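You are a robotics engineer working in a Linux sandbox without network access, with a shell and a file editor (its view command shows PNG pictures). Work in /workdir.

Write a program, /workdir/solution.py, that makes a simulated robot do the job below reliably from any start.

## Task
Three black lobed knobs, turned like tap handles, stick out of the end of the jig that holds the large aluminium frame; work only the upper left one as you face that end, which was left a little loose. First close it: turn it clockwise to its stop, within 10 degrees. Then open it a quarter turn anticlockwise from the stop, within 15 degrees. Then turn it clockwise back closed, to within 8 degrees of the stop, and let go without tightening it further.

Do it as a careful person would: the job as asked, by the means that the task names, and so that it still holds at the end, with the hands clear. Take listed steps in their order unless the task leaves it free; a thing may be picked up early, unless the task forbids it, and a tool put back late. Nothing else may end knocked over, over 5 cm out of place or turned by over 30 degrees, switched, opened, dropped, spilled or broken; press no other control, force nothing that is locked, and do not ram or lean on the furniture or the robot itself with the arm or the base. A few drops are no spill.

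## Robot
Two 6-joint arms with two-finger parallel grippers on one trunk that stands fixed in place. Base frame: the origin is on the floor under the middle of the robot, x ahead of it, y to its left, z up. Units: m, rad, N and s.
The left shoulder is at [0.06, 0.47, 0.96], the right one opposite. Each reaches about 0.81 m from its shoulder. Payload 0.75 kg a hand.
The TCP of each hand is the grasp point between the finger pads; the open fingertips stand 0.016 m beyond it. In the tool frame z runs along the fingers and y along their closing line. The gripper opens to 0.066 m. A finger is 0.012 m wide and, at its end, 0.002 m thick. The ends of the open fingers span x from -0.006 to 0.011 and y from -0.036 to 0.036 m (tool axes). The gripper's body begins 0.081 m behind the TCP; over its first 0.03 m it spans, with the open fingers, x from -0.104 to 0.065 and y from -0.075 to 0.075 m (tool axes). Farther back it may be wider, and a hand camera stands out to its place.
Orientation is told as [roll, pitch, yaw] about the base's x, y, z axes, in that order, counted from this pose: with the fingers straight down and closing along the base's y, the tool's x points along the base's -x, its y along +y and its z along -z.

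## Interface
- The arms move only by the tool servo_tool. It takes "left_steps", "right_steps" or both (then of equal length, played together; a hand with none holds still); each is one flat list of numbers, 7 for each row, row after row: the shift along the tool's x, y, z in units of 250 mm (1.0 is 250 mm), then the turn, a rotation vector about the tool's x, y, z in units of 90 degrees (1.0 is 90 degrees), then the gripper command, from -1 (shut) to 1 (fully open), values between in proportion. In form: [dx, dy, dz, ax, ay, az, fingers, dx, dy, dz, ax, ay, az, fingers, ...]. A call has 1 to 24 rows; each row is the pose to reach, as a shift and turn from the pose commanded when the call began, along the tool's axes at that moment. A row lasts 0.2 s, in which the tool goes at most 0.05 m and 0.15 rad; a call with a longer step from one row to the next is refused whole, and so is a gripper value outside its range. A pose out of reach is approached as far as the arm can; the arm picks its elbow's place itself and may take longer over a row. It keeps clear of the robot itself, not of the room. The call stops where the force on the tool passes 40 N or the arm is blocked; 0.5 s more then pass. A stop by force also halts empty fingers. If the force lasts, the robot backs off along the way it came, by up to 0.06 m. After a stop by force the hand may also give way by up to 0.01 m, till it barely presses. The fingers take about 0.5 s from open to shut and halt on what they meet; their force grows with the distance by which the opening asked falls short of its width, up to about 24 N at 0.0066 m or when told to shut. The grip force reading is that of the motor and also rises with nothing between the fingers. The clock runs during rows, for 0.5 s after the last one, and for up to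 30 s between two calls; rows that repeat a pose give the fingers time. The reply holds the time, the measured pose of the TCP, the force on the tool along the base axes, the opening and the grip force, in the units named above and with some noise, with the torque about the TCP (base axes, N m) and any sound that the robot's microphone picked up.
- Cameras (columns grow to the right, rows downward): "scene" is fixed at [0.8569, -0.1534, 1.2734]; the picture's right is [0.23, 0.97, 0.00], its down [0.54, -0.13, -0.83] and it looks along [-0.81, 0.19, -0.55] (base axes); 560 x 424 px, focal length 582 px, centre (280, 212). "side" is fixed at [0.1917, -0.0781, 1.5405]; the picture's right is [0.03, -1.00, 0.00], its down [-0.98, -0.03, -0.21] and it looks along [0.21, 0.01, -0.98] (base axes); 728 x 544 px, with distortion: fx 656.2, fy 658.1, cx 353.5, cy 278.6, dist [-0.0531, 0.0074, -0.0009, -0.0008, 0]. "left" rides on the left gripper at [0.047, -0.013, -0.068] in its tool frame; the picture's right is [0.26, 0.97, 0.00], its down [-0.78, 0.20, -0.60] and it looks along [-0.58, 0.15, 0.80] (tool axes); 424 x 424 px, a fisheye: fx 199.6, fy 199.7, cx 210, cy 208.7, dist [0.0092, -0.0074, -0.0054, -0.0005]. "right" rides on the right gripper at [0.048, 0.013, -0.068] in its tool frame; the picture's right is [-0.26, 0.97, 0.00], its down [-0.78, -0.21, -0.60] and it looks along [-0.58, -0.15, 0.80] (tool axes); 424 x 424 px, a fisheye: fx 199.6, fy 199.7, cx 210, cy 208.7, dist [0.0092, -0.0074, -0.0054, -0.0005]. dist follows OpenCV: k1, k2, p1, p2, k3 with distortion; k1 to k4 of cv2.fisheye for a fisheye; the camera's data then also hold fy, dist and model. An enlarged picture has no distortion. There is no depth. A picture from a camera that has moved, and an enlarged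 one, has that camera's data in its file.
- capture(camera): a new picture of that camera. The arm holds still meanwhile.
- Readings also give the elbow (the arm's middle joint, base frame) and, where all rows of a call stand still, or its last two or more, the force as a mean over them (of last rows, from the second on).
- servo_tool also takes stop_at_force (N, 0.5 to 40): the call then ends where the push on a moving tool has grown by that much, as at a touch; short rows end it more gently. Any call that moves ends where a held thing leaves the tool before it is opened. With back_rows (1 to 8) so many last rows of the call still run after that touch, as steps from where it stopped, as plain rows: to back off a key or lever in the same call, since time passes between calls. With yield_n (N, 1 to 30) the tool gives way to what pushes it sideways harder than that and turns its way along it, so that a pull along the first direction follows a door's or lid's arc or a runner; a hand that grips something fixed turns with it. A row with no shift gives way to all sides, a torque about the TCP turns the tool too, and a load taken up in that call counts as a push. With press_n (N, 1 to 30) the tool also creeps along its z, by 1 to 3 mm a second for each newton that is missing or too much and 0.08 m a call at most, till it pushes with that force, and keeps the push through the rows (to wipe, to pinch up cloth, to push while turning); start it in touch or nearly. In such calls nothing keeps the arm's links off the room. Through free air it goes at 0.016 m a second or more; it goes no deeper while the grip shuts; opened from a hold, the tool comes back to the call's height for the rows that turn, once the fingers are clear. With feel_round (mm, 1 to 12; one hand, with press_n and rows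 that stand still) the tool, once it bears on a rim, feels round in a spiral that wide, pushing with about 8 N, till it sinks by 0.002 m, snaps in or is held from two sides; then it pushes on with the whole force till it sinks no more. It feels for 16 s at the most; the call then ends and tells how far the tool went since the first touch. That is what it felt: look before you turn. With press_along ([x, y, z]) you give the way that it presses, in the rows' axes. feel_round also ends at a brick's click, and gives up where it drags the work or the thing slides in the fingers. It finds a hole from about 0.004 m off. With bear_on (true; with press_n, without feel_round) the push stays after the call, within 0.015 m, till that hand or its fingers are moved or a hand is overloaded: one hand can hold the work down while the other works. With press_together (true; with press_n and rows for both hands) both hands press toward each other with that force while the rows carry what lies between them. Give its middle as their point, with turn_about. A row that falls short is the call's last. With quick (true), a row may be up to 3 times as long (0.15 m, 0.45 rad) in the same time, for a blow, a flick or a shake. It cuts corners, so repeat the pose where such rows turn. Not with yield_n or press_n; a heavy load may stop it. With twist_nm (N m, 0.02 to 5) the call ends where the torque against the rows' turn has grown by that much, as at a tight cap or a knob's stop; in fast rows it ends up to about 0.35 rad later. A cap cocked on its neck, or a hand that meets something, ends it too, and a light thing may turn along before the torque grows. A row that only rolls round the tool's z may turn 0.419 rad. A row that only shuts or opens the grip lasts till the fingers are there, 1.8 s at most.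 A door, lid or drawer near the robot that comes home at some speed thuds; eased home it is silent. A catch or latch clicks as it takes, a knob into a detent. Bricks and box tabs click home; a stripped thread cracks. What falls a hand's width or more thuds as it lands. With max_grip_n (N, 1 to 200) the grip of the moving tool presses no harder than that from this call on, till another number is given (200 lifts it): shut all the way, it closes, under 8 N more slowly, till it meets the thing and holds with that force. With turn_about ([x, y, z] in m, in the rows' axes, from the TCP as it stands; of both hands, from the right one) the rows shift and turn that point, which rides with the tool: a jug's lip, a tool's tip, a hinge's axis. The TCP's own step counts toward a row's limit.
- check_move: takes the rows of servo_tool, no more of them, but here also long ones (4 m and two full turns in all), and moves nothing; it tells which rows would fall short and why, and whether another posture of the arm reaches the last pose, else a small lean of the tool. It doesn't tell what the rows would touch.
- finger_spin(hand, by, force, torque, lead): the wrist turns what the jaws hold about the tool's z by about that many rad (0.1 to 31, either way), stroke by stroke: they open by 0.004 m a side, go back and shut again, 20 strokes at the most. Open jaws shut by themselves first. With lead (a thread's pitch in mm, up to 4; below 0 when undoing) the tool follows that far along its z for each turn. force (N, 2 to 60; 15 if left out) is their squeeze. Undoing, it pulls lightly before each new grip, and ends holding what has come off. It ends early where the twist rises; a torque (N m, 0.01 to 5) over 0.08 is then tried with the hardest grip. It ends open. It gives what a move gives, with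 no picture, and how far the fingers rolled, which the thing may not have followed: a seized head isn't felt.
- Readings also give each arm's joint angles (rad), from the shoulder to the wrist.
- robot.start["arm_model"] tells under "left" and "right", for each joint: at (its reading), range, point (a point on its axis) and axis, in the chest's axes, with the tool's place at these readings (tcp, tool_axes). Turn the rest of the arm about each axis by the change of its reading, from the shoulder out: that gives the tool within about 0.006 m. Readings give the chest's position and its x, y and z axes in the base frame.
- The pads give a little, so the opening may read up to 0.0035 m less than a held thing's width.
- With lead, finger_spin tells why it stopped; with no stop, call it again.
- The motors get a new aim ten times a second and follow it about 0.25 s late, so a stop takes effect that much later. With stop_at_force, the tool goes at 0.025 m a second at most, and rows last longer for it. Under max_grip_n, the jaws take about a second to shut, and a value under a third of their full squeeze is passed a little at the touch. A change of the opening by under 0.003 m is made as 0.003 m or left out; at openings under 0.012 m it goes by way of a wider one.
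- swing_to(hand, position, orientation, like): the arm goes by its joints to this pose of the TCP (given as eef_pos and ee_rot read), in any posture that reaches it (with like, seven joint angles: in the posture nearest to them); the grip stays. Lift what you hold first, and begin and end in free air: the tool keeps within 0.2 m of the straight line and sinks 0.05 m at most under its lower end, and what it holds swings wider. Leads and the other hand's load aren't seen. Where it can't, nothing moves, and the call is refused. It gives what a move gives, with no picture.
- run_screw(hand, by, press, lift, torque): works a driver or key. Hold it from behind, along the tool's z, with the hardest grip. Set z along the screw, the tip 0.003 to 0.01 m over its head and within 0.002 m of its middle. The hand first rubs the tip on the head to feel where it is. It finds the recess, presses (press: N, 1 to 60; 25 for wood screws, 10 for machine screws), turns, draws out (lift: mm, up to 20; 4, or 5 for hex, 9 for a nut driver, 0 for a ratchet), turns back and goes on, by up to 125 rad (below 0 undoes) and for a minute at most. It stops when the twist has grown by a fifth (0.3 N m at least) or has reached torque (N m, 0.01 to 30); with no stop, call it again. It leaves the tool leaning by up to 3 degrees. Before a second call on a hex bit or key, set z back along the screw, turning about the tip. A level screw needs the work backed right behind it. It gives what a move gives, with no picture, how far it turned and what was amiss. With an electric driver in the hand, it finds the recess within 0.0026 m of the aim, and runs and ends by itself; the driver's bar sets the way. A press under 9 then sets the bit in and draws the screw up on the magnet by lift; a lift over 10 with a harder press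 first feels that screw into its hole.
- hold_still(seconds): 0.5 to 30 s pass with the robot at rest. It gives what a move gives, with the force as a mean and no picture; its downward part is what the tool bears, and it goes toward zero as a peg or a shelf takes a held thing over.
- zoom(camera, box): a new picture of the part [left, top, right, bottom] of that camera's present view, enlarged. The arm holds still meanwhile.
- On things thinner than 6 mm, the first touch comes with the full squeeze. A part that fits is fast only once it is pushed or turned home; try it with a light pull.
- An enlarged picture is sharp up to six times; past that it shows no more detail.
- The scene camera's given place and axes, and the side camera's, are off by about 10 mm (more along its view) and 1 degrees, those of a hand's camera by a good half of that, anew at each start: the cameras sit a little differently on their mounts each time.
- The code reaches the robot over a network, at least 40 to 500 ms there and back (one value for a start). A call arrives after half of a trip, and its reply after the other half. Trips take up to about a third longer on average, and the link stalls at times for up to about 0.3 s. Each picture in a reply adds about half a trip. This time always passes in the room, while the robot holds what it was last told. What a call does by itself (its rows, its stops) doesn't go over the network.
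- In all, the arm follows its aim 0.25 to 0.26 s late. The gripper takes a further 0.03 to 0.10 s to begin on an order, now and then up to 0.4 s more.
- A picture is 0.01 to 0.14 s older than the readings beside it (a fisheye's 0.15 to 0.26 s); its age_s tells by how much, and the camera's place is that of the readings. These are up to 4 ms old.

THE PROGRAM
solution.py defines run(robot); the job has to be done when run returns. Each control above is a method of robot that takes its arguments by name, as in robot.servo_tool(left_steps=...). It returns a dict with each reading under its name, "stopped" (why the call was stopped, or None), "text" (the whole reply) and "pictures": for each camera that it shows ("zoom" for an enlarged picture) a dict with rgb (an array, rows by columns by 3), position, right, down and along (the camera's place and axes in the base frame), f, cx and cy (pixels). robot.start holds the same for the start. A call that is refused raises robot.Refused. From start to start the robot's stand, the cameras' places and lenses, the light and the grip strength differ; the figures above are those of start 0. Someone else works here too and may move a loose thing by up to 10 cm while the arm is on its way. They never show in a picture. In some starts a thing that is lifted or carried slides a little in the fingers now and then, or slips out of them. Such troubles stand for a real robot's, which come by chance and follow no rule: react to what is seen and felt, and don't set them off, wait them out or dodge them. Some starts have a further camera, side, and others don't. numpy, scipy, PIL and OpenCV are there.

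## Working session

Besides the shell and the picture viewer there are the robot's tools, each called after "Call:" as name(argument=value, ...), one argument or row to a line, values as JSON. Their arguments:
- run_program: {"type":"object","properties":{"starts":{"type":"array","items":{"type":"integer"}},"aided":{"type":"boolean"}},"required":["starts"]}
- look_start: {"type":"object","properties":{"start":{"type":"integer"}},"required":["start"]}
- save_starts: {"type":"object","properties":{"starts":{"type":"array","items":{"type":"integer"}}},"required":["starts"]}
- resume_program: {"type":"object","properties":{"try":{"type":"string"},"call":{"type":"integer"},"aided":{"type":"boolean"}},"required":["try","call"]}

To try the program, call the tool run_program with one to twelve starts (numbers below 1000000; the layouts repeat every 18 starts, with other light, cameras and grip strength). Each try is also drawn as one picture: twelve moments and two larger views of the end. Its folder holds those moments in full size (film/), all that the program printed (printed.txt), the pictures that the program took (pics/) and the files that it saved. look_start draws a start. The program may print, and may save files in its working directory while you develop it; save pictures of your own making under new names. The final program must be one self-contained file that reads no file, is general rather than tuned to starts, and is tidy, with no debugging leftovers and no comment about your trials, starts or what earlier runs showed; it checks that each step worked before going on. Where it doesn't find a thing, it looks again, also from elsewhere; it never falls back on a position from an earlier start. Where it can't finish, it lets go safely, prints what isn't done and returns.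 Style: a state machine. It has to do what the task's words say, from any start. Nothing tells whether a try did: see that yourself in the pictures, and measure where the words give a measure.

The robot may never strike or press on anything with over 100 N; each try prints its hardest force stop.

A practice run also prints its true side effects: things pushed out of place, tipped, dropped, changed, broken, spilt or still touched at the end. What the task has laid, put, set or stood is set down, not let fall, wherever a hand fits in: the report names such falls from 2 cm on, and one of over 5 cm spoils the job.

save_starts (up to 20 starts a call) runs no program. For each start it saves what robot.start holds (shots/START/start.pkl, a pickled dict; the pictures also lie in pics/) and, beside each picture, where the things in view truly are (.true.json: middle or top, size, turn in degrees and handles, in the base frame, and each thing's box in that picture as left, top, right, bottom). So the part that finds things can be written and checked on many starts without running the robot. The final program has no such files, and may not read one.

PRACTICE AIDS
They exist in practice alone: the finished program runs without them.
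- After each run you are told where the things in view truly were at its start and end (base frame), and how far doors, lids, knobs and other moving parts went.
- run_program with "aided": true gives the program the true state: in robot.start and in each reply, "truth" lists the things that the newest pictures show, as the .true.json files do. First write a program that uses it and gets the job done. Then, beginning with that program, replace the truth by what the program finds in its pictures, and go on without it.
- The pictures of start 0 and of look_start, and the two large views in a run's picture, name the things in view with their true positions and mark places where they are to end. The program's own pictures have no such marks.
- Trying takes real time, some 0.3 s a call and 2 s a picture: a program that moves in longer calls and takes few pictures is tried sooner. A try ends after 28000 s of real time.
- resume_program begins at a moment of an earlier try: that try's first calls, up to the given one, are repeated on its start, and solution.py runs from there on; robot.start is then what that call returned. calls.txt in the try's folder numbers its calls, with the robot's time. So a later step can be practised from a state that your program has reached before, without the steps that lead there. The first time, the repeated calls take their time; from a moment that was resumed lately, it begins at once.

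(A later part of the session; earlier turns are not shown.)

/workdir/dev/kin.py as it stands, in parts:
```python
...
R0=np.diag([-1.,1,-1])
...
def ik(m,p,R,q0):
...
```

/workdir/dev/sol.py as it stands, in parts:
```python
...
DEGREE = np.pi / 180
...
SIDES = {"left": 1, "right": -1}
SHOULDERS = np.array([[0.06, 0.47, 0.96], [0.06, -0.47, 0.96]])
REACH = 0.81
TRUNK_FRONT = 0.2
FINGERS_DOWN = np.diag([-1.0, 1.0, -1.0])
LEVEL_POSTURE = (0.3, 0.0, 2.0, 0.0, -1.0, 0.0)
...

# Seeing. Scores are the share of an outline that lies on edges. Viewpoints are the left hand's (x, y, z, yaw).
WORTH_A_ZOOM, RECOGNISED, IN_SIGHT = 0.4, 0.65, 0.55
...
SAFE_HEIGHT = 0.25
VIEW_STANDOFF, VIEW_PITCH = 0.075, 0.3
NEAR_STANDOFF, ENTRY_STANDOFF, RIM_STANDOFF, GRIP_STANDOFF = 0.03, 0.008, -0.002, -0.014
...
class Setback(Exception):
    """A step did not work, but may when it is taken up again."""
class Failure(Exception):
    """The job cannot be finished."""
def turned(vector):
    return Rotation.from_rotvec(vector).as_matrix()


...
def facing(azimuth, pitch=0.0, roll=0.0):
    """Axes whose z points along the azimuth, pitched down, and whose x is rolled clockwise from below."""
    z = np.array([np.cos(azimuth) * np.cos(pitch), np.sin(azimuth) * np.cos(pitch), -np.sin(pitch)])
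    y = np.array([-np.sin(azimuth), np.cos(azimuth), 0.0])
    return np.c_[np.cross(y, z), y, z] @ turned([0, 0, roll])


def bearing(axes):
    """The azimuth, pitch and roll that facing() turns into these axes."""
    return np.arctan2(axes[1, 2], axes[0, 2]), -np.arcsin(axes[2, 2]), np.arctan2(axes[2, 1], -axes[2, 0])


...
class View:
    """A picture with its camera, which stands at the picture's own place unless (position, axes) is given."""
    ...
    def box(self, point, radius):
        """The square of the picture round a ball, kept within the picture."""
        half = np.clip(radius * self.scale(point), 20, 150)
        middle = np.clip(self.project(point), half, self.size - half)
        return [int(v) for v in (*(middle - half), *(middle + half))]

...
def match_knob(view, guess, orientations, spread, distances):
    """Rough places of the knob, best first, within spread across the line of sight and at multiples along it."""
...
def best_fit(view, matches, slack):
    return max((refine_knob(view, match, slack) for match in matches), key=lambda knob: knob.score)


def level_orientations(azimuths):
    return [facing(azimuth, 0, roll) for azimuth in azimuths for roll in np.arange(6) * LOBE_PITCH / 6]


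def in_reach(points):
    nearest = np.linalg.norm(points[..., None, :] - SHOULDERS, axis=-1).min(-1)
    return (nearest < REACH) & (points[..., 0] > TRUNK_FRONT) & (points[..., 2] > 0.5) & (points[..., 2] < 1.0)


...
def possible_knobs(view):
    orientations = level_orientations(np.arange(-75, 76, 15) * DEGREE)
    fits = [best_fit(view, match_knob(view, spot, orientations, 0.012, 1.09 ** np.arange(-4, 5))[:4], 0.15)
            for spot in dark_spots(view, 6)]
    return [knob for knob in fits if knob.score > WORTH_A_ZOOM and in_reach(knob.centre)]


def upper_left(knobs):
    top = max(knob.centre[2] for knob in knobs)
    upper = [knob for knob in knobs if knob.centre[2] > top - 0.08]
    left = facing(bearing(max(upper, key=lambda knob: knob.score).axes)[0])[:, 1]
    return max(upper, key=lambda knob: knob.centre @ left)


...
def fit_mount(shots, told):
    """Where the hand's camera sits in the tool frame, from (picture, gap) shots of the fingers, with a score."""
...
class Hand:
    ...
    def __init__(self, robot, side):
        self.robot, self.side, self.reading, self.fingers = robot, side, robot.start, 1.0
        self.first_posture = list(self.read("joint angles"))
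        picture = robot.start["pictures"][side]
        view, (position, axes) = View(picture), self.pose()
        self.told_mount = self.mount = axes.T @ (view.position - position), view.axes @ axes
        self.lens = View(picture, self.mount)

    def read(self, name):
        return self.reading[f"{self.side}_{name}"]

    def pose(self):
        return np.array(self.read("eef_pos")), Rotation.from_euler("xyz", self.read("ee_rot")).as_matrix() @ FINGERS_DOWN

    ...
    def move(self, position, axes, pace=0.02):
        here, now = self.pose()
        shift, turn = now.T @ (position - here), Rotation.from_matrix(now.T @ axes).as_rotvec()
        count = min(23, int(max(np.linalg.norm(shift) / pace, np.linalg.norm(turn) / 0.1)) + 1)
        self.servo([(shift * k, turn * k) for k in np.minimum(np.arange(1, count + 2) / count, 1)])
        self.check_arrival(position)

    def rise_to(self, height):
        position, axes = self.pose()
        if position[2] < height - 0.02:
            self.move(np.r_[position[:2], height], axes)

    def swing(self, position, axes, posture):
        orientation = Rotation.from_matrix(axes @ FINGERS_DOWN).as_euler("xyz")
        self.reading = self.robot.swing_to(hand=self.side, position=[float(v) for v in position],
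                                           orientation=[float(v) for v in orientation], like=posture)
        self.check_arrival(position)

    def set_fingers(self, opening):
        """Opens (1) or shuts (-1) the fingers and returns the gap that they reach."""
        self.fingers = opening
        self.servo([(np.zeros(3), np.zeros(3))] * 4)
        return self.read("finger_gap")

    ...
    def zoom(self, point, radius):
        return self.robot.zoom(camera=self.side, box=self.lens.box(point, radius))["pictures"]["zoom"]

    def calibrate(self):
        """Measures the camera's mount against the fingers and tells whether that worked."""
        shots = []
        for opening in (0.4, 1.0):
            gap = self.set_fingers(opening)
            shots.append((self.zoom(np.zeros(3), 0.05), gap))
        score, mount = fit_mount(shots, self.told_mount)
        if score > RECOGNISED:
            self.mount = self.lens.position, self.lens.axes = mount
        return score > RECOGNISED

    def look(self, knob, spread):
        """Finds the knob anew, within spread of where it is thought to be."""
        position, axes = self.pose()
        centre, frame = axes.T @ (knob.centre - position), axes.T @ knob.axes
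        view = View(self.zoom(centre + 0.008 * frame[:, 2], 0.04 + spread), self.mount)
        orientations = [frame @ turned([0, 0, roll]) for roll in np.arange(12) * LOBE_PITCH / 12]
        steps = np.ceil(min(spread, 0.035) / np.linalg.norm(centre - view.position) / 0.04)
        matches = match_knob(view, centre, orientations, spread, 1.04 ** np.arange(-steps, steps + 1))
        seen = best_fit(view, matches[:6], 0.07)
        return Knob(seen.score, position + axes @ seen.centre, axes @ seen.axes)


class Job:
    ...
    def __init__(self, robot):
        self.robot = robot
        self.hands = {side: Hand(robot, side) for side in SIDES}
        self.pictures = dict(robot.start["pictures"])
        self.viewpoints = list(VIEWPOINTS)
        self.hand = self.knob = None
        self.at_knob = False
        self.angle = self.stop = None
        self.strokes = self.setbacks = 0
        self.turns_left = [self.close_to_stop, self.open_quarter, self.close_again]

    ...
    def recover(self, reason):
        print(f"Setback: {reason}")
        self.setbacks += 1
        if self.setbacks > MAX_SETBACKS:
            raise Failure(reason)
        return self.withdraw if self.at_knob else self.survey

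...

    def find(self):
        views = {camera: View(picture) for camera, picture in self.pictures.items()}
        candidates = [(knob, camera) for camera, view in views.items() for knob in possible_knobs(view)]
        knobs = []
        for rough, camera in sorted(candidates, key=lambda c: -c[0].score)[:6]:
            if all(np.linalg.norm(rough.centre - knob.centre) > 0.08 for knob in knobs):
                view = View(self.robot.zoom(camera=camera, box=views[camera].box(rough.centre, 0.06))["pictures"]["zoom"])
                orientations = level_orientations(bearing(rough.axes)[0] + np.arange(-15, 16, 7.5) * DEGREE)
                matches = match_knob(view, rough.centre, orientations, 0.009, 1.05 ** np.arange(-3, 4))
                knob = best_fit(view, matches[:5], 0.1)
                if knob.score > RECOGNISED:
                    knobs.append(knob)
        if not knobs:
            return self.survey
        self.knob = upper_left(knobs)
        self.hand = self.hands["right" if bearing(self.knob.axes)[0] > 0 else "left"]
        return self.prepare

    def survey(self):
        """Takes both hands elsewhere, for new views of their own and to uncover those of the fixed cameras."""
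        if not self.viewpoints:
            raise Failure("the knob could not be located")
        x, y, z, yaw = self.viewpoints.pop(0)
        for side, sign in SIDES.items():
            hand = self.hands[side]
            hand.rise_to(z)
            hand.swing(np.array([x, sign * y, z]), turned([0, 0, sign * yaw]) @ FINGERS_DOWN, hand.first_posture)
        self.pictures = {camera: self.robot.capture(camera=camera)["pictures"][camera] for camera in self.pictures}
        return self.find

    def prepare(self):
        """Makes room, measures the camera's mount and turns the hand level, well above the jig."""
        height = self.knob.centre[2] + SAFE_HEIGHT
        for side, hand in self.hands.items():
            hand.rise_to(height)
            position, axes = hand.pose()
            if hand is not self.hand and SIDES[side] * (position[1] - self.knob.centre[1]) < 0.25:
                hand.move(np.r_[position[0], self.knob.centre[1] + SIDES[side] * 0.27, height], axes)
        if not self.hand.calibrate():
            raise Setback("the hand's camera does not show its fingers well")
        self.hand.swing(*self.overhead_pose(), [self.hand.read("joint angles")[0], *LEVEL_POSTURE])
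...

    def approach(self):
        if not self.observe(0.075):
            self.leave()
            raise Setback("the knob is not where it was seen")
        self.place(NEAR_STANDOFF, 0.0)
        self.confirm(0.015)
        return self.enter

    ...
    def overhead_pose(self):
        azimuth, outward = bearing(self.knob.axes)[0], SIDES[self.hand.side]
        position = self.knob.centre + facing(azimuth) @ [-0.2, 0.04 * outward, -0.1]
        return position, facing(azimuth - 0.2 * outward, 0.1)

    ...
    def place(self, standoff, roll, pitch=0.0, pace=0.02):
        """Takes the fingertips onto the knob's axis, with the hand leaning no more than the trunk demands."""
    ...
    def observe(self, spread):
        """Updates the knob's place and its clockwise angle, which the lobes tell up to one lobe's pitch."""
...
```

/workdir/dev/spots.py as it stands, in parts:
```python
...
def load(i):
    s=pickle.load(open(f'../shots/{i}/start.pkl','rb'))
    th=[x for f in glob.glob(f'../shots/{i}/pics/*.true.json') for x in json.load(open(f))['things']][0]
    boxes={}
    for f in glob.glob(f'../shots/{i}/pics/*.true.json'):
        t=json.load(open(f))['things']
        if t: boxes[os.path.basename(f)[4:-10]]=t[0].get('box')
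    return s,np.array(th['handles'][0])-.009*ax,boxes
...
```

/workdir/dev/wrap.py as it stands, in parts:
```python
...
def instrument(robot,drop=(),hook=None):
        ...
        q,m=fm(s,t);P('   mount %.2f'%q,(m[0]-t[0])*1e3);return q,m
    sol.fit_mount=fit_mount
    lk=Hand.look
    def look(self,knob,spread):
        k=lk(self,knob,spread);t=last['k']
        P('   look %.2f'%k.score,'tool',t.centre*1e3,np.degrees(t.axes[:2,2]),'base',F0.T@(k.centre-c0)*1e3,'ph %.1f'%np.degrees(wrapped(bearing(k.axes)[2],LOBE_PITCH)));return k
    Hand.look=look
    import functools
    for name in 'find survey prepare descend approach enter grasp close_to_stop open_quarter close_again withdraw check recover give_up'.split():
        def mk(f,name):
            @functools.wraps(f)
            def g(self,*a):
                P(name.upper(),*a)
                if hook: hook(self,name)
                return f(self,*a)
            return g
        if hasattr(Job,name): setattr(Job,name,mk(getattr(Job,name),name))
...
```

```bash
cd /workdir; python3 - <<'EOF'
s=open('dev/sol.py').read()
def rep(a,b):
    global s
    assert s.count(a)==1,a
    s=s.replace(a,b)
def between(a,b,new):
    global s
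    i=s.index(a);j=s.index(b,i);s=s[:i]+new+s[j:]
between('# Seeing.','VIEW_STANDOFF,','''# Seeing. A score is the share of an outline that lies on edges. Viewpoints are the left hand's (x, y, yaw).
WORTH_A_ZOOM, RECOGNISED, IN_SIGHT = 0.45, 0.65, 0.55
VIEWPOINTS = ((0.42, 0.15, 0.0), (0.32, 0.32, 0.0), (0.36, 0.16, -0.9), (0.55, 0.25, 0.5), (0.46, 0.16, 0.7))
PARKING = (0.36, 0.34, 0.0)

# Handling. A standoff is the distance from the knob's face out to the fingertips.
TRAVEL_HEIGHT = 1.04
''')
rep('''        self.told_mount = self.mount = axes.T @ (view.position - position), view.axes @ axes
        self.lens = View(picture, self.mount)
''','''        self.mount = axes.T @ (view.position - position), view.axes @ axes
        self.lens, self.calibrated = View(picture, self.mount), False
''')
between('    def rise_to','    def swing','')
rep('''    def set_fingers(self''','''    def hover(self, x, y, yaw, height=TRAVEL_HEIGHT):
        """Rises, then swings over a place with the fingers down."""
        position, axes = self.pose()
        if position[2] < TRAVEL_HEIGHT - 0.03:
            self.move(np.r_[position[:2], TRAVEL_HEIGHT], axes)
        self.swing(np.array([x, y, height]), turned([0, 0, yaw]) @ FINGERS_DOWN, self.first_posture)

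    def hover_at(self, viewpoint):
        x, y, yaw = viewpoint
        self.hover(x, self.outward * y, self.outward * yaw)

    def set_fingers(self''')
rep('''        self.first_posture = list(self.read("joint angles"))
''','''        self.outward, self.first_posture = SIDES[side], list(self.read("joint angles"))
''')
between('        """Measures the camera\'s mount','    def look','''        """Measures the camera's mount against the fingers."""
        shots = []
        for opening in (0.4, 1.0):
            gap = self.set_fingers(opening)
            shots.append((self.zoom(np.zeros(3), 0.05), gap))
        score, mount = fit_mount(shots, self.mount)
        if score < RECOGNISED:
            raise Setback(f"the {self.side} camera does not show the fingers well")
        self.mount = self.lens.position, self.lens.axes = mount
        self.calibrated = True

''')
rep("        self.viewpoints = list(VIEWPOINTS)\n","        self.viewpoints, self.candidates = list(VIEWPOINTS), []\n")
rep("return self.withdraw if self.at_knob else self.survey","return self.withdraw if self.at_knob else self.inspect")
between('    def find(self)','    def approach','''    def find(self):
        """Gathers what looks like a knob, in the whole pictures first and then enlarged."""
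        views = {camera: View(picture) for camera, picture in self.pictures.items()}
        guesses = [(knob, camera) for camera, view in views.items() for knob in possible_knobs(view)]
        for guess, camera in sorted(guesses, key=lambda pair: -pair[0].score)[:6]:
            if all(np.linalg.norm(guess.centre - knob.centre) > 0.08 for knob in self.candidates):
                enlarged = self.robot.zoom(camera=camera, box=views[camera].box(guess.centre, 0.06))
                knob = refit_knob(View(enlarged["pictures"]["zoom"]), guess)
                if knob.score > RECOGNISED:
                    self.candidates.append(knob)
        return self.inspect

    def survey(self):
        """Takes both hands elsewhere, for new views of their own and to uncover those of the fixed cameras."""
        if not self.viewpoints:
            raise Failure("the knob could not be located")
        viewpoint = self.viewpoints.pop(0)
        for hand in self.hands.values():
            hand.hover_at(viewpoint)
        self.pictures = {camera: self.robot.capture(camera=camera)["pictures"][camera] for camera in self.pictures}
        return self.find

    def inspect(self):
        """Has the hand that faces the upper left candidate look at it from above, before anything goes near it."""
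        if not self.candidates:
            return self.survey
        self.knob = upper_left(self.candidates)
        self.candidates = [knob for knob in self.candidates if knob is not self.knob]
        azimuth = bearing(self.knob.axes)[0]
        idle, self.hand = [self.hands[side] for side in (("left", "right") if azimuth > 0 else ("right", "left"))]
        if not self.hand.calibrated:
            self.hand.calibrate()
        idle.hover_at(PARKING)
        x, y, z = self.knob.centre - 0.1 * self.knob.axes[:, 2]
        self.hand.hover(x, y, azimuth, max(TRAVEL_HEIGHT, z + 0.22))
        return self.descend if self.observe(0.06) else self.inspect

    def descend(self):
        """Turns the hand level while it is still high, then lowers it in front of the knob."""
        self.hand.swing(*self.overhead_pose(), [self.hand.read("joint angles")[0], *LEVEL_POSTURE])
        self.place(VIEW_STANDOFF, 0.0, VIEW_PITCH)
        self.at_knob = True
        return self.approach

''')
rep('''def upper_left(''','''def refit_knob(view, guess):
    orientations = level_orientations(bearing(guess.axes)[0] + np.arange(-15, 16, 7.5) * DEGREE)
    return best_fit(view, match_knob(view, guess.centre, orientations, 0.009, 1.05 ** np.arange(-4, 5))[:5], 0.1)


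def upper_left(''')
s=s.replace("SIDES[self.hand.side]","self.hand.outward")
open('dev/sol.py','w').write(s)
w=open('dev/wrap.py').read().replace("'find survey prepare","'find survey inspect")
open('dev/wrap.py','w').write(w)
EOF
cat > solution.py <<'EOF'
import sys; sys.path.insert(0,'/workdir/dev')
import wrap,sol
def run(robot):
    wrap.instrument(robot,drop=('side',))
    sol.run(robot)
EOF
cd dev; python3 -c "import sol"
```

```text
(no output)
```

Call:
run_program(
  starts=[100,109,158,168,103,121,116,114],
  aided=true,
)

```text
start 100: the program ran to its end; ended at 148 s after 73 calls; force stops 0; side effects: none; picture: runs/015_start100/film.png
truly, at the start (base frame, m): left end-stop knob middle [0.468, -0.013, 0.785], turned to 315.0 degrees (shut 0.0, open 360.0)
truly, at the end (base frame, m): left end-stop knob middle [0.468, -0.013, 0.785], turned to 357.9 degrees (shut 0.0, open 360.0)
truly, parts that move: left end-stop knob turns from 0 (shut) to 360 (open) degrees: 315 at the start, 269.5 to 360 on the way, 357.9 at the end
Closed the knob to its stop.
Opened it, to 90.4 degrees from the stop.
Closed it again, to 2.2 degrees from the stop.
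Done: the knob stands 2.2 degrees from its stop, the hands are clear.

start 109: the program ran to its end; ended at 137 s after 70 calls; force stops 0; side effects: none; picture: runs/015_start109/film.png
truly, at the start (base frame, m): left end-stop knob middle [0.468, 0.058, 0.785], turned to 315.0 degrees (shut 0.0, open 360.0)
truly, at the end (base frame, m): left end-stop knob middle [0.468, 0.058, 0.785], turned to 315.0 degrees (shut 0.0, open 360.0)
truly, parts that move: left end-stop knob turns from 0 (shut) to 360 (open) degrees: 315 at the start, 315 to 315 on the way, 315 at the end
Setback: it found no way there; nothing moved
Setback: it found no way there; nothing moved
Setback: it found no way there; nothing moved
Setback: it found no way there; nothing moved
Gave up: the knob could not be located. Not done: close to stop, open quarter, close again.

start 158: the program ran to its end; ended at 127 s after 77 calls; force stops 0; side effects: none; picture: runs/015_start158/film.png
truly, at the start (base frame, m): left end-stop knob middle [0.468, -0.013, 0.785], turned to 315.0 degrees (shut 0.0, open 360.0)
truly, at the end (base frame, m): left end-stop knob middle [0.468, -0.013, 0.785], turned to 357.5 degrees (shut 0.0, open 360.0)
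truly, parts that move: left end-stop knob turns from 0 (shut) to 360 (open) degrees: 315 at the start, 269.2 to 360 on the way, 357.5 at the end
Closed the knob to its stop.
Opened it, to 90.2 degrees from the stop.
Closed it again, to 2.1 degrees from the stop.
Done: the knob stands 1.8 degrees from its stop, the hands are clear.

start 168: the program ran to its end; ended at 142 s after 71 calls; force stops 0; side effects: none; picture: runs/015_start168/film.png
truly, at the start (base frame, m): left end-stop knob middle [0.468, -0.013, 0.785], turned to 315.0 degrees (shut 0.0, open 360.0)
truly, at the end (base frame, m): left end-stop knob middle [0.468, -0.013, 0.785], turned to 358.0 degrees (shut 0.0, open 360.0)
truly, parts that move: left end-stop knob turns from 0 (shut) to 360 (open) degrees: 315 at the start, 269.8 to 360 on the way, 358 at the end
Closed the knob to its stop.
Opened it, to 90.1 degrees from the stop.
Closed it again, to 2.5 degrees from the stop.
Done: the knob stands 2.2 degrees from its stop, the hands are clear.

start 103: the program ran to its end; ended at 111 s after 63 calls; force stops 0; side effects: none; picture: runs/015_start103/film.png
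truly, at the start (base frame, m): left end-stop knob middle [0.433, -0.048, 0.785], turned to 315.0 degrees (shut 0.0, open 360.0)
truly, at the end (base frame, m): left end-stop knob middle [0.433, -0.048, 0.785], turned to 357.7 degrees (shut 0.0, open 360.0)
truly, parts that move: left end-stop knob turns from 0 (shut) to 360 (open) degrees: 315 at the start, 269.6 to 360 on the way, 357.7 at the end
Closed the knob to its stop.
Opened it, to 89.9 degrees from the stop.
Closed it again, to 2.7 degrees from the stop.
Done: the knob stands 2.5 degrees from its stop, the hands are clear.

start 121: the program ran to its end; ended at 108 s after 61 calls; force stops 0; side effects: none; picture: runs/015_start121/film.png
truly, at the start (base frame, m): left end-stop knob middle [0.433, -0.048, 0.785], turned to 315.0 degrees (shut 0.0, open 360.0)
truly, at the end (base frame, m): left end-stop knob middle [0.433, -0.048, 0.785], turned to 357.4 degrees (shut 0.0, open 360.0)
truly, parts that move: left end-stop knob turns from 0 (shut) to 360 (open) degrees: 315 at the start, 270.1 to 360 on the way, 357.4 at the end
Closed the knob to its stop.
Opened it, to 89.8 degrees from the stop.
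Closed it again, to 2.7 degrees from the stop.
Done: the knob stands 2.8 degrees from its stop, the hands are clear.

start 116: the program ran to its end; ended at 112 s after 62 calls; force stops 0; side effects: none; picture: runs/015_start116/film.png
truly, at the start (base frame, m): left end-stop knob middle [0.397, -0.013, 0.785], turned to 315.0 degrees (shut 0.0, open 360.0)
truly, at the end (base frame, m): left end-stop knob middle [0.397, -0.013, 0.785], turned to 357.9 degrees (shut 0.0, open 360.0)
truly, parts that move: left end-stop knob turns from 0 (shut) to 360 (open) degrees: 315 at the start, 270 to 360 on the way, 357.9 at the end
Closed the knob to its stop.
Opened it, to 89.8 degrees from the stop.
Closed it again, to 2.2 degrees from the stop.
Done: the knob stands 2.3 degrees from its stop, the hands are clear.

start 114: the program ran to its end; ended at 124 s after 62 calls; force stops 0; side effects: none; picture: runs/015_start114/film.png
truly, at the start (base frame, m): left end-stop knob middle [0.468, -0.013, 0.785], turned to 315.0 degrees (shut 0.0, open 360.0)
truly, at the end (base frame, m): left end-stop knob middle [0.468, -0.013, 0.785], turned to 357.8 degrees (shut 0.0, open 360.0)
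truly, parts that move: left end-stop knob turns from 0 (shut) to 360 (open) degrees: 315 at the start, 270.2 to 360 on the way, 357.8 at the end
Closed the knob to its stop.
Opened it, to 89.7 degrees from the stop.
Closed it again, to 2.4 degrees from the stop.
Done: the knob stands 2.6 degrees from its stop, the hands are clear.
```

```bash
cd /workdir; cat runs/015_start109/log.txt | cut -c1-190; cat runs/015_start109/calls.txt | grep -v zoom | cut -c1-200; for s in 100 158 168 103 121 116 114; do echo == $s; sed -n '1,/^ENTER/p' runs/015_start$s/log.txt | grep -E 'verify 0.[5-9]|look|mount|^[A-Z]' | cut -c1-130; done
```

```text
cams ['scene', 'right', 'left'] face [448.6  38.6 785. ]
FIND
   rough [(0.46, 295)]
   rough [(0.53, 192), (0.53, 356)]
   rough [(0.51, 283), (0.46, 189), (0.62, 472)]
   verify 0.50 [181.9 -37.6 482.4] [-57.3   1.   12.7]
   verify 0.44 [  -1.8 -270.7 -206.4] [81.9 -2.7 41.9]
   verify 0.46 [101.7   9.1  49.6] [54.2 -2.3 45.8]
   verify 0.41 [-33.  -85.3 311. ] [-34.4   1.3   9.1]
   verify 0.45 [-165.   -51.1 -239.5] [28.8 -0.6 10.5]
   verify 0.42 [-171.2    7.5   84.9] [-71.5   2.9  11.3]
INSPECT
SURVEY
  l servo t 18.5 brg [136.8  87.6 137. ] now [315.0] Tz -0.02 F [ 1.8 -0.5  9.3] gap 0.066 p [-242.8  157.    52.1] wx 380 
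  l swing t 20.0 brg [134.9  88.9 135. ] now [315.0] Tz -0.05 F [17.9 15.  10.2] gap 0.066 p [-248.5  100.8   56.8] wx 420 
  r servo t 21.9 brg [-126.9   88.9 -126.9] now [315.0] Tz -0.02 F [ 7.1 -7.2  8.7] gap 0.066 p [-250.1  -82.2 -154.1] wx 400 
  r swing t 23.1 brg [-127.9   89.3 -127.9] now [315.0] Tz 0.03 F [-4.9  5.7 -6.4] gap 0.066 p [-249.4 -111.7 -153.4] wx 421 
FIND
   rough []
   rough [(0.78, 22), (0.54, 392), (0.5, 292), (0.61, 540)]
   rough [(0.57, 302), (0.91, 23), (0.48, 499), (0.5, 266)]
   verify 0.83 [15.1  0.1 21.1] [44.9 -0.7 39.5]
   verify 0.52 [  20.  -516.2 -227.5] [23.7 -1.4  8.1]
   verify 0.43 [-111.4 -171.8  270.9] [-8.7  1.4 19.6]
   verify 0.42 [ -28.3 -327.8 -209.4] [87.4 -2.  38.2]
   verify 0.36 [ 188.  -329.5  -90.1] [-42.3   0.4   1.9]
INSPECT
  r servo t 42.0 brg [-129.9   89.1 -129.8] now [315.0] Tz 0.02 F [ 9.4 -9.   5.8] gap 0.046 p [-248.4 -112.9 -153.4] wx 422 
  r servo t 44.5 brg [-130.7   88.9 -130.6] now [315.0] Tz -0.02 F [ 9.2 -9.   5.4] gap 0.066 p [-248.5 -112.9 -153.7] wx 422 
   mount 0.94 [-5.7 -2.2  7.2]
  l swing t 48.0 brg [154.9  88.1 155. ] now [315.0] Tz -0.02 F [-14.2  -7.   -5.1] gap 0.066 p [-246.5  272.7  150.1] wx 368 
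  r swing t 44.5 brg [-130.7   88.9 -130.6] now [315.0] Tz -0.02 F [ 9.2 -9.   5.4] gap 0.066 p [-248.5 -112.9 -153.7] wx 422 
RECOVER it found no way there; nothing moved
INSPECT
SURVEY
  l swing t 49.6 brg [146.2  88.3 146.3] now [315.0] Tz 0.05 F [-12.6  -6.6  -5.2] gap 0.066 p [-247.5  287.5  110.5] wx 328 
  r swing t 51.6 brg [-145.9   88.1 -145.8] now [315.0] Tz 0.03 F [-11.3   7.3  -5.2] gap 0.066 p [-247.7 -162.6 -341.9] wx 327 
FIND
   rough [(0.79, 7)]
   rough [(0.73, 28), (0.54, 744), (0.65, 679), (0.48, 426), (0.47, 245)]
   rough [(0.93, 23), (0.5, 360), (0.62, 355), (0.5, 511), (0.45, 186)]
   verify 0.88 [ 8.  12.3 19.8] [42.5 -0.2 44. ]
   verify 0.50 [  -7.4 -533.6 -420. ] [25.5  2.8 19.2]
   verify 0.48 [  24.7 -151.7  408.4] [71.1 -0.5 -4.9]
   verify 0.39 [ 348.8 -681.4 -277.9] [-18.   -0.9  60.9]
INSPECT
  l swing t 68.3 brg [153.3  89.1 153.4] now [315.0] Tz -0.04 F [12.1  5.1  6.9] gap 0.066 p [-250.3  278.7  147.9] wx 359 
  r swing t 51.6 brg [-145.9   88.1 -145.8] now [315.0] Tz 0.03 F [-11.3   7.3  -5.2] gap 0.066 p [-247.7 -162.6 -341.9] wx 327 
RECOVER it found no way there; nothing moved
INSPECT
SURVEY
  l swing t 70.3 brg [119.4  89.3 170.5] now [315.0] Tz -0.03 F [18.2 -2.1  8.4] gap 0.066 p [-249.1  151.6   25.1] wx 360 
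  r swing t 72.0 brg [-143.    89.3  166. ] now [315.0] Tz 0.02 F [16.1  1.1  8.2] gap 0.066 p [-249.9  -79.5 -205.7] wx 361 
FIND
   rough []
   rough [(0.54, 655), (0.47, 674), (0.5, 304)]
   rough [(0.9, 22), (0.45, 259), (0.55, 304)]
   verify 0.90 [12.2 -3.5 18.6] [45.  -0.4 43.9]
   verify 0.51 [145.5 -18.9 371.4] [-45.9  -0.9  30.2]
   verify 0.39 [ 272.6 -612.7 -228. ] [-48.9  -2.1  49.6]
   verify 0.42 [-176.9 -230.2   94.7] [ 8.7 -1.6 24.6]
   verify 0.36 [ 247.7 -605.4 -413.6] [-51.2   3.7  23.4]
   verify 0.39 [-214.9  -54.6 -121.4] [26.6  0.8 21.5]
INSPECT
  l swing t 91.7 brg [149.7  88.2 150.3] now [315.0] Tz 0.03 F [-14.1  -6.   -6.2] gap 0.066 p [-246.3  272.9  150.6] wx 368 
  r swing t 72.0 brg [-143.    89.3  166. ] now [315.0] Tz 0.02 F [16.1  1.1  8.2] gap 0.066 p [-249.9  -79.5 -205.7] wx 361 
RECOVER it found no way there; nothing moved
INSPECT
SURVEY
  l swing t 94.9 brg [152.3  88.6 123.7] now [315.0] Tz 0.01 F [-4.7 -4.9 -2.7] gap 0.066 p [-242.5   77.6  223. ] wx 556 
  r swing t 97.2 brg [-157.1   89.6 -128.7] now [315.0] Tz 0.01 F [ 3.6 -4.5  0.3] gap 0.066 p [-251.5 -275.1 -131.4] wx 551 
FIND
   rough []
   rough [(0.53, 519), (0.45, 562)]
   rough [(0.6, 176), (0.52, 494), (0.48, 678)]
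   verify 0.58 [236.  -64.8 -77.7] [14.5  2.6 37.5]
   verify 0.42 [ -44.4 -427.7 -277.9] [56.7 -2.8 40.4]
   verify 0.42 [ 15.9 238.  420.6] [-58.   -4.2  32.8]
   verify 0.52 [-195.7  508.3  406.1] [12.3  2.8 11.1]
   verify 0.34 [-179.1 -443.5 -284.6] [16.   0.1 40. ]
INSPECT
SURVEY
  l swing t 115.4 brg [142.4  87.4 102.5] now [315.0] Tz 0.06 F [ -5.6 -27.7 -10.1] gap 0.066 p [-230.4   75.8   95.4] wx 470 
  r swing t 117.1 brg [-145.    87.1 -104.9] now [315.0] Tz -0.05 F [-5.5 29.  -8.7] gap 0.066 p [-231.3 -150.5 -130.2] wx 471 
FIND
   rough [(0.5, 409), (0.52, 381)]
   rough [(0.79, 22), (0.52, 550), (0.53, 446), (0.6, 504)]
   rough [(0.89, 26), (0.58, 555), (0.55, 413), (0.47, 190)]
   verify 0.89 [ 9.6  5.9 18.7] [46.1 -1.9 47. ]
   verify 0.52 [-139.1 -193.1 -461. ] [ 5.9 -2.3 22.9]
   verify 0.43 [-180.1  413.7  333.5] [90.8  2.5  2.3]
   verify 0.52 [-197.   -17.8  343.3] [-61.4   2.    5.9]
   verify 0.46 [ -27.2 -274.7 -315.2] [47.  -1.7 41. ]
INSPECT
  l swing t 136.2 brg [158.1  88.1 158.2] now [315.0] Tz -0.00 F [-14.5  -5.9  -5.5] gap 0.066 p [-245.8  273.1  151.3] wx 368 
  r swing t 117.1 brg [-145.    87.1 -104.9] now [315.0] Tz -0.05 F [-5.5 29.  -8.7] gap 0.066 p [-231.3 -150.5 -130.2] wx 471 
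RECOVER it found no way there; nothing moved
INSPECT
SURVEY
GIVE_UP the knob could not be located
7 18.5 s servo_tool
8 20.0 s swing_to
9 21.9 s servo_tool
10 23.1 s swing_to
11 23.4 s capture
12 24.1 s capture
13 24.7 s capture
19 42.0 s servo_tool
21 44.5 s servo_tool
23 48.0 s swing_to
24 49.6 s swing_to
25 51.6 s swing_to
26 52.1 s capture
27 52.7 s capture
28 53.4 s capture
33 68.3 s swing_to
34 70.3 s swing_to
35 72.0 s swing_to
36 72.5 s capture
37 73.1 s capture
38 73.7 s capture
45 91.7 s swing_to
46 94.9 s swing_to
47 97.2 s swing_to
48 97.6 s capture
49 98.2 s capture
50 98.7 s capture
56 115.4 s swing_to
57 117.1 s swing_to
58 117.5 s capture
59 118.1 s capture
60 118.7 s capture
66 136.2 s swing_to
== 100
FIND
   verify 0.52 [-163.3 -168.7 -170.6] [51.5  7.3 57.1]
   verify 0.57 [  86.1   97.  -314.6] [-90.5  -0.9  68.4]
INSPECT
SURVEY
FIND
   verify 0.88 [6.8 0.8 0.4] [46.3  1.7 46.1]
   verify 0.58 [-189.2   35.8  -32.3] [-1.1  0.4 40.8]
   verify 0.53 [-137.5 -211.7  141.8] [-85.3  -1.5  52.7]
INSPECT
   mount 0.89 [ 0.9  3.6 -7.8]
   look 0.80 tool [-112.3  -10.1  250.1] [-57.1  -3.2] base [  2.8 -11.5   7.4] ph -28.8
DESCEND
APPROACH
   look 0.80 tool [-12.1  28.9  85.2] [-15.    1.1] base [-5.8 15.   7.7] ph -25.3
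   look 0.80 tool [ 2.8 -0.3 39.7] [0.  3.2] base [-4.  14.1  0.6] ph -24.8
ENTER
== 158
FIND
INSPECT
SURVEY
FIND
   verify 0.91 [-13.9 -22.9  -8.6] [50.2  1.8 42.4]
INSPECT
   mount 0.88 [-11.2  -3.6   3.2]
   look 0.84 tool [-124.2   29.   239.5] [-57.2  -1.1] base [4.7 6.  5.8] ph -27.9
DESCEND
APPROACH
   look 0.90 tool [-15.4   4.2  82.8] [-15.3  -1.4] base [-5.2  6.5  0.9] ph -30.3
   look 0.89 tool [ 3.4 -1.4 41.6] [-2.1 -1.6] base [-4.4  5.1 -3.6] ph -30.3
ENTER
== 168
FIND
INSPECT
SURVEY
FIND
   verify 0.86 [14.4  9.8 15.8] [42.7 -3.5 46.8]
INSPECT
   mount 0.96 [ 4.2 -2.  -4.4]
   look 0.89 tool [-96.6   2.9 243.2] [-57.2   1.1] base [-3.7 10.4  7.6] ph -25.2
DESCEND
APPROACH
   look 0.91 tool [ -7.1 -17.9  80.5] [-15.4  -1.5] base [ -8.4 -10.7  -0.5] ph -24.7
   look 0.87 tool [ 1.8 -1.8 41.2] [ 0.2 -0. ] base [-8.  -9.5 -3.8] ph -24.9
ENTER
== 103
FIND
   verify 0.94 [-2.2  9.8  4.8] [48.5  3.8 47.1]
   verify 0.51 [-133.3 -180.5 -217.9] [94.4 -2.8 49.3]
   verify 0.56 [-182.  -337.7 -163.7] [44.9  4.2 27.6]
INSPECT
   mount 0.97 [-0.7  0.7  5.2]
   look 0.90 tool [-93.2   0.6 236. ] [-57.2  -3.1] base [ 2.3  7.7 -9.1] ph -24.9
DESCEND
APPROACH
   look 0.91 tool [-11.6 -33.8 100. ] [-16.8  -6. ] base [  4.8 -24.1   3.6] ph -27.2
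   look 0.83 tool [ 0.2 -0.9 44.6] [-0.8 -0.6] base [  3.8 -22.    2.9] ph -26.9
ENTER
== 121
FIND
   verify 0.90 [-1.8 -2.9  1.8] [50.2  3.5 46.8]
   verify 0.50 [ -65.5 -188.7 -371.7] [-51.8  -3.8  64.8]
INSPECT
   mount 0.94 [-2.3  5.4 -2.2]
   look 0.90 tool [-95.   12.5 249.8] [-57.1  -5.1] base [ 2.   6.  -9.6] ph -24.9
DESCEND
APPROACH
   look 0.91 tool [-11.9 -31.7 101.8] [-16.8  -6. ] base [  5.3 -23.6   3.9] ph -27.1
   look 0.82 tool [-0.  -1.6 43.7] [-0.5 -0.8] base [  3.8 -21.3   2.6] ph -27.0
ENTER
== 116
FIND
   verify 0.92 [-22.3   3.6   1.2] [44.8 -0.5 46.2]
   verify 0.60 [  96.7    6.8 -286.9] [-83.2   1.2  66.4]
INSPECT
   mount 0.93 [  5.5  -8.2 -12.3]
   look 0.91 tool [-94.9   1.3 247.8] [-57.3   1.4] base [  3.    1.1 -11.2] ph -26.1
DESCEND
APPROACH
   look 0.91 tool [-17.6 -33.2  98.3] [-22.1 -13.5] base [  7.  -17.    2.9] ph -27.9
   look 0.86 tool [-0.8 -0.5 46.5] [-0.3 -3.8] base [  6.1 -16.4   4.2] ph -27.8
ENTER
== 114
FIND
   verify 0.83 [-12.2 -18.4  -6.1] [46.7  2.2 46.7]
   verify 0.51 [-163.3 -172.2 -229.1] [40.3  4.  29.2]
INSPECT
   mount 0.93 [-5.4  1.1 -1.5]
   look 0.85 tool [-122.2   29.8  243.3] [-57.1  -2.9] base [-4.4  9.8 11.6] ph -24.9
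DESCEND
APPROACH
   look 0.89 tool [ -6.9 -19.2  79.3] [-15.6  -1.9] base [ -9.1 -10.8   2.7] ph -25.2
   look 0.84 tool [ 2.9 -1.5 39.5] [0.7 0.9] base [-8.  -9.5 -2.9] ph -25.0
ENTER
```

View /workdir/runs/015_start109/film.png

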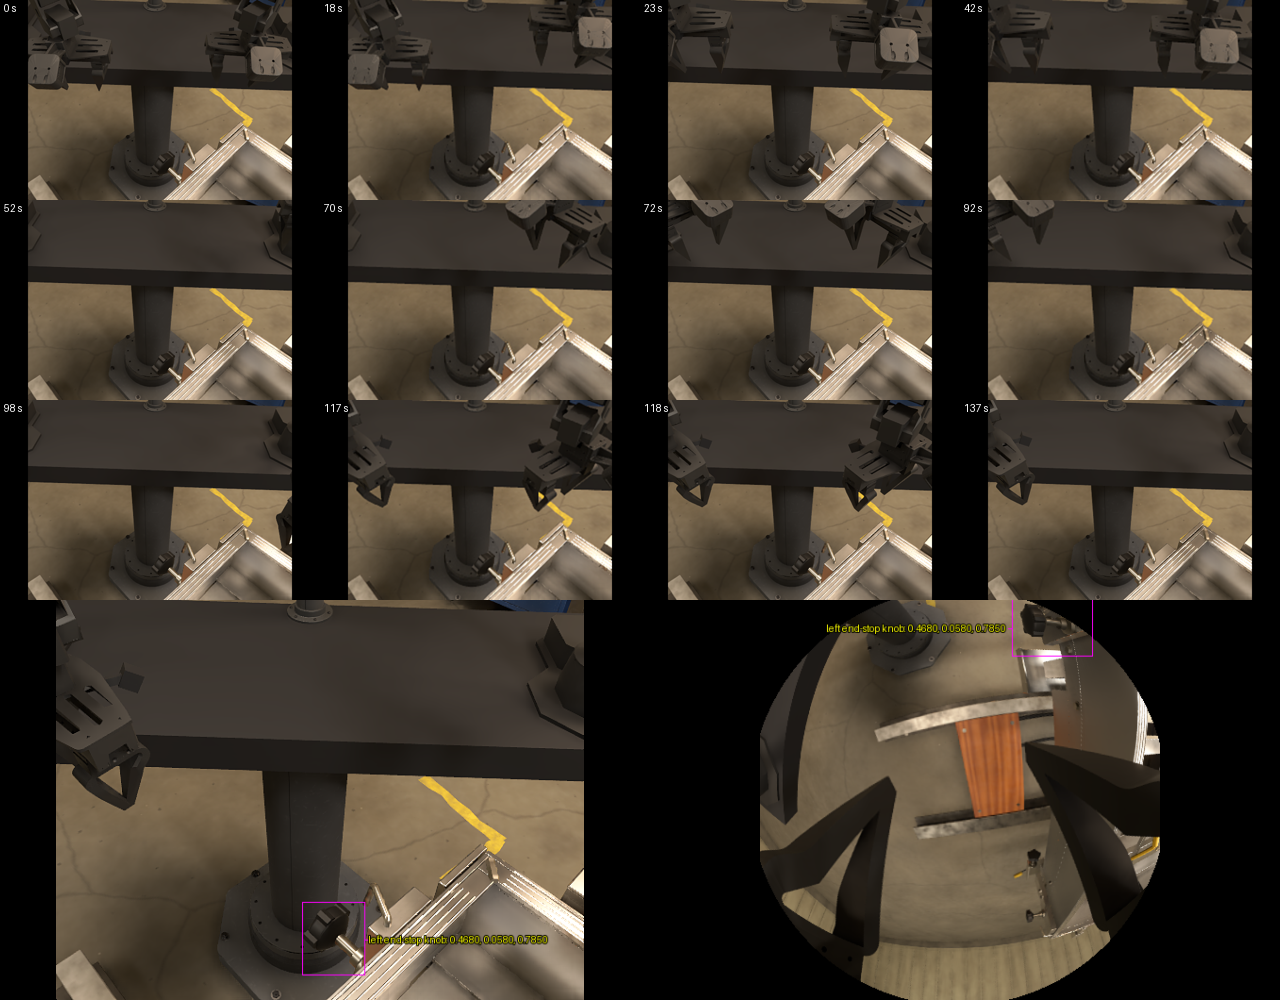

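```bash
cd /workdir/dev; python3 - <<'EOF'
from kin import *
from sol import turned,facing
s=pickle.load(open('../shots/109/start.pkl','rb'));m=s['arm_model']['right']
c=np.array([.4486,.0386,.785])+.02*facing(np.pi/4)[:,2]
p=c-.1*facing(np.pi/4)[:,2];p[2]=1.04
for lim in (1,.52,.5,.48,.46):
    sh=np.array([.06,-.47]);d=p[:2]-sh;pp=np.r_[sh+d*min(1,lim/np.linalg.norm(d)),1.04]
    q,e=ik(m,pp,turned([0,0,np.pi/4])@R0,m['at']);print(lim,pp,q,round(e,4))
EOF
cd ..; python3 - <<'EOF'
s=open('dev/sol.py').read()
def rep(a,b):
    global s
    assert s.count(a)==1,a
    s=s.replace(a,b)
rep('''        """Rises, then swings over a place with the fingers down."""
''','''        """Rises, then swings over a place with the fingers down, or as near to it as the arm easily gets."""
''')
rep('''        self.swing(np.array([x, y, height]), turned([0, 0, yaw]) @ FINGERS_DOWN, self.first_posture)
''','''        shoulder = SHOULDER[:2] * [1, self.outward]
        way = np.array([x, y]) - shoulder
        way *= min(1.0, HOVER_REACH / np.linalg.norm(way))
        self.swing(np.r_[shoulder + way, height], turned([0, 0, yaw]) @ FINGERS_DOWN, self.first_posture)
''')
rep('''SHOULDERS = np.array([[0.06, 0.47, 0.96], [0.06, -0.47, 0.96]])
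REACH = 0.81
''','''SHOULDER = np.array([0.06, 0.47, 0.96])
REACH, HOVER_REACH = 0.81, 0.48
''')
rep("points[..., None, :] - SHOULDERS,","points[..., None, :] - [SHOULDER, SHOULDER * [1, -1, 1]],")
rep("VIEWPOINTS = ((0.42, 0.15, 0.0), (0.32, 0.32, 0.0), (0.36, 0.16, -0.9), (0.55, 0.25, 0.5), (0.46, 0.16, 0.7))",
    "VIEWPOINTS = ((0.42, 0.15, 0.0), (0.32, 0.32, 0.0), (0.36, 0.16, -0.9), (0.33, 0.13, 0.0), (0.50, 0.28, -0.4))")
open('dev/sol.py','w').write(s)
EOF
```

```text
1 [ 0.392 -0.018  1.04 ] [0.937 0.905 0.    0.196 0.    1.989 0.151] 0.0155
0.52 [ 0.368 -0.051  1.04 ] [0.937 0.658 0.    0.647 0.    1.837 0.151] 0.0
0.5 [ 0.356 -0.067  1.04 ] [0.937 0.537 0.    0.858 0.    1.747 0.151] 0.0
0.48 [ 0.344 -0.083  1.04 ] [0.937 0.441 0.    1.016 0.    1.685 0.151] 0.0
0.46 [ 0.332 -0.099  1.04 ] [0.937 0.357 0.    1.148 0.    1.637 0.151] 0.0
```

Call:
run_program(
  starts=[109,105,113,117,125,129,133,137,104,108,107,111],
  aided=true,
)

```text
start 109: the program ran to its end; ended at 165 s after 77 calls; force stops 0; side effects: none; picture: runs/016_start109/film.png
truly, at the start (base frame, m): left end-stop knob middle [0.468, 0.058, 0.785], turned to 315.0 degrees (shut 0.0, open 360.0)
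truly, at the end (base frame, m): left end-stop knob middle [0.468, 0.058, 0.785], turned to 357.5 degrees (shut 0.0, open 360.0)
truly, parts that move: left end-stop knob turns from 0 (shut) to 360 (open) degrees: 315 at the start, 269.7 to 360 on the way, 357.5 at the end
Closed the knob to its stop.
Opened it, to 90.1 degrees from the stop.
Closed it again, to 2.7 degrees from the stop.
Done: the knob stands 1.9 degrees from its stop, the hands are clear.

start 105: the program ran to its end; ended at 112 s after 59 calls; force stops 0; side effects: none; picture: runs/016_start105/film.png
truly, at the start (base frame, m): left end-stop knob middle [0.433, -0.048, 0.785], turned to 315.0 degrees (shut 0.0, open 360.0)
truly, at the end (base frame, m): left end-stop knob middle [0.433, -0.048, 0.785], turned to 357.9 degrees (shut 0.0, open 360.0)
truly, parts that move: left end-stop knob turns from 0 (shut) to 360 (open) degrees: 315 at the start, 269.8 to 360 on the way, 357.9 at the end
Closed the knob to its stop.
Opened it, to 89.9 degrees from the stop.
Closed it again, to 2.5 degrees from the stop.
Done: the knob stands 1.7 degrees from its stop, the hands are clear.

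start 113: the program ran to its end; ended at 123 s after 67 calls; force stops 0; side effects: none; picture: runs/016_start113/film.png
truly, at the start (base frame, m): left end-stop knob middle [0.468, 0.058, 0.785], turned to 315.0 degrees (shut 0.0, open 360.0)
truly, at the end (base frame, m): left end-stop knob middle [0.468, 0.058, 0.785], turned to 358.2 degrees (shut 0.0, open 360.0)
truly, parts that move: left end-stop knob turns from 0 (shut) to 360 (open) degrees: 315 at the start, 270.4 to 360 on the way, 358.2 at the end
Closed the knob to its stop.
Opened it, to 89.6 degrees from the stop.
Closed it again, to 2.0 degrees from the stop.
Done: the knob stands 1.9 degrees from its stop, the hands are clear.

start 117: the program ran to its end; ended at 124 s after 61 calls; force stops 0; side effects: none; picture: runs/016_start117/film.png
truly, at the start (base frame, m): left end-stop knob middle [0.468, 0.058, 0.785], turned to 315.0 degrees (shut 0.0, open 360.0)
truly, at the end (base frame, m): left end-stop knob middle [0.468, 0.058, 0.785], turned to 357.4 degrees (shut 0.0, open 360.0)
truly, parts that move: left end-stop knob turns from 0 (shut) to 360 (open) degrees: 315 at the start, 269.6 to 360 on the way, 357.4 at the end
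Closed the knob to its stop.
Opened it, to 90.2 degrees from the stop.
Closed it again, to 2.9 degrees from the stop.
Done: the knob stands 2.2 degrees from its stop, the hands are clear.

start 125: the program ran to its end; ended at 114 s after 62 calls; force stops 0; side effects: none; picture: runs/016_start125/film.png
truly, at the start (base frame, m): left end-stop knob middle [0.433, -0.048, 0.785], turned to 315.0 degrees (shut 0.0, open 360.0)
truly, at the end (base frame, m): left end-stop knob middle [0.433, -0.048, 0.785], turned to 357.5 degrees (shut 0.0, open 360.0)
truly, parts that move: left end-stop knob turns from 0 (shut) to 360 (open) degrees: 315 at the start, 269.7 to 360 on the way, 357.5 at the end
Closed the knob to its stop.
Opened it, to 90.1 degrees from the stop.
Closed it again, to 2.8 degrees from the stop.
Done: the knob stands 2.3 degrees from its stop, the hands are clear.

start 129: the program ran to its end; ended at 125 s after 62 calls; force stops 0; side effects: none; picture: runs/016_start129/film.png
truly, at the start (base frame, m): left end-stop knob middle [0.433, -0.048, 0.785], turned to 315.0 degrees (shut 0.0, open 360.0)
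truly, at the end (base frame, m): left end-stop knob middle [0.433, -0.048, 0.785], turned to 357.6 degrees (shut 0.0, open 360.0)
truly, parts that move: left end-stop knob turns from 0 (shut) to 360 (open) degrees: 315 at the start, 269.9 to 360 on the way, 357.6 at the end
Closed the knob to its stop.
Opened it, to 89.4 degrees from the stop.
Closed it again, to 2.4 degrees from the stop.
Done: the knob stands 2.4 degrees from its stop, the hands are clear.

start 133: the program ran to its end; ended at 128 s after 59 calls; force stops 0; side effects: none; picture: runs/016_start133/film.png
truly, at the start (base frame, m): left end-stop knob middle [0.433, -0.048, 0.785], turned to 315.0 degrees (shut 0.0, open 360.0)
truly, at the end (base frame, m): left end-stop knob middle [0.433, -0.048, 0.785], turned to 357.8 degrees (shut 0.0, open 360.0)
truly, parts that move: left end-stop knob turns from 0 (shut) to 360 (open) degrees: 315 at the start, 269.8 to 360 on the way, 357.8 at the end
Closed the knob to its stop.
Opened it, to 90.0 degrees from the stop.
Closed it again, to 2.6 degrees from the stop.
Done: the knob stands 2.1 degrees from its stop, the hands are clear.

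start 137: the program ran to its end; ended at 102 s after 61 calls; force stops 0; side effects: none; picture: runs/016_start137/film.png
truly, at the start (base frame, m): left end-stop knob middle [0.433, -0.048, 0.785], turned to 315.0 degrees (shut 0.0, open 360.0)
truly, at the end (base frame, m): left end-stop knob middle [0.433, -0.048, 0.785], turned to 357.5 degrees (shut 0.0, open 360.0)
truly, parts that move: left end-stop knob turns from 0 (shut) to 360 (open) degrees: 315 at the start, 270 to 360 on the way, 357.5 at the end
Closed the knob to its stop.
Opened it, to 90.0 degrees from the stop.
Closed it again, to 2.7 degrees from the stop.
Done: the knob stands 2.1 degrees from its stop, the hands are clear.

start 104: the program ran to its end; ended at 127 s after 62 calls; force stops 0; side effects: none; picture: runs/016_start104/film.png
truly, at the start (base frame, m): left end-stop knob middle [0.468, -0.013, 0.785], turned to 315.0 degrees (shut 0.0, open 360.0)
truly, at the end (base frame, m): left end-stop knob middle [0.468, -0.013, 0.785], turned to 357.8 degrees (shut 0.0, open 360.0)
truly, parts that move: left end-stop knob turns from 0 (shut) to 360 (open) degrees: 315 at the start, 269.8 to 360 on the way, 357.8 at the end
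Closed the knob to its stop.
Opened it, to 90.0 degrees from the stop.
Closed it again, to 2.5 degrees from the stop.
Done: the knob stands 2.1 degrees from its stop, the hands are clear.

start 108: the program ran to its end; ended at 117 s after 62 calls; force stops 0; side effects: none; picture: runs/016_start108/film.png
truly, at the start (base frame, m): left end-stop knob middle [0.397, -0.013, 0.785], turned to 315.0 degrees (shut 0.0, open 360.0)
truly, at the end (base frame, m): left end-stop knob middle [0.397, -0.013, 0.785], turned to 357.8 degrees (shut 0.0, open 360.0)
truly, parts that move: left end-stop knob turns from 0 (shut) to 360 (open) degrees: 315 at the start, 269.8 to 360 on the way, 357.8 at the end
Closed the knob to its stop.
Opened it, to 89.6 degrees from the stop.
Closed it again, to 2.3 degrees from the stop.
Done: the knob stands 1.8 degrees from its stop, the hands are clear.

start 107: the program ran to its end; ended at 112 s after 62 calls; force stops 0; side effects: none; picture: runs/016_start107/film.png
truly, at the start (base frame, m): left end-stop knob middle [0.433, -0.048, 0.785], turned to 315.0 degrees (shut 0.0, open 360.0)
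truly, at the end (base frame, m): left end-stop knob middle [0.433, -0.048, 0.785], turned to 357.8 degrees (shut 0.0, open 360.0)
truly, parts that move: left end-stop knob turns from 0 (shut) to 360 (open) degrees: 315 at the start, 269.9 to 360 on the way, 357.8 at the end
Closed the knob to its stop.
Opened it, to 90.1 degrees from the stop.
Closed it again, to 2.4 degrees from the stop.
Done: the knob stands 1.8 degrees from its stop, the hands are clear.

start 111: the program ran to its end; ended at 128 s after 64 calls; force stops 0; side effects: none; picture: runs/016_start111/film.png
truly, at the start (base frame, m): left end-stop knob middle [0.433, -0.048, 0.785], turned to 315.0 degrees (shut 0.0, open 360.0)
truly, at the end (base frame, m): left end-stop knob middle [0.433, -0.048, 0.785], turned to 357.4 degrees (shut 0.0, open 360.0)
truly, parts that move: left end-stop knob turns from 0 (shut) to 360 (open) degrees: 315 at the start, 269.6 to 360 on the way, 357.4 at the end
Closed the knob to its stop.
Opened it, to 90.1 degrees from the stop.
Closed it again, to 3.2 degrees from the stop.
Done: the knob stands 2.7 degrees from its stop, the hands are clear.
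```

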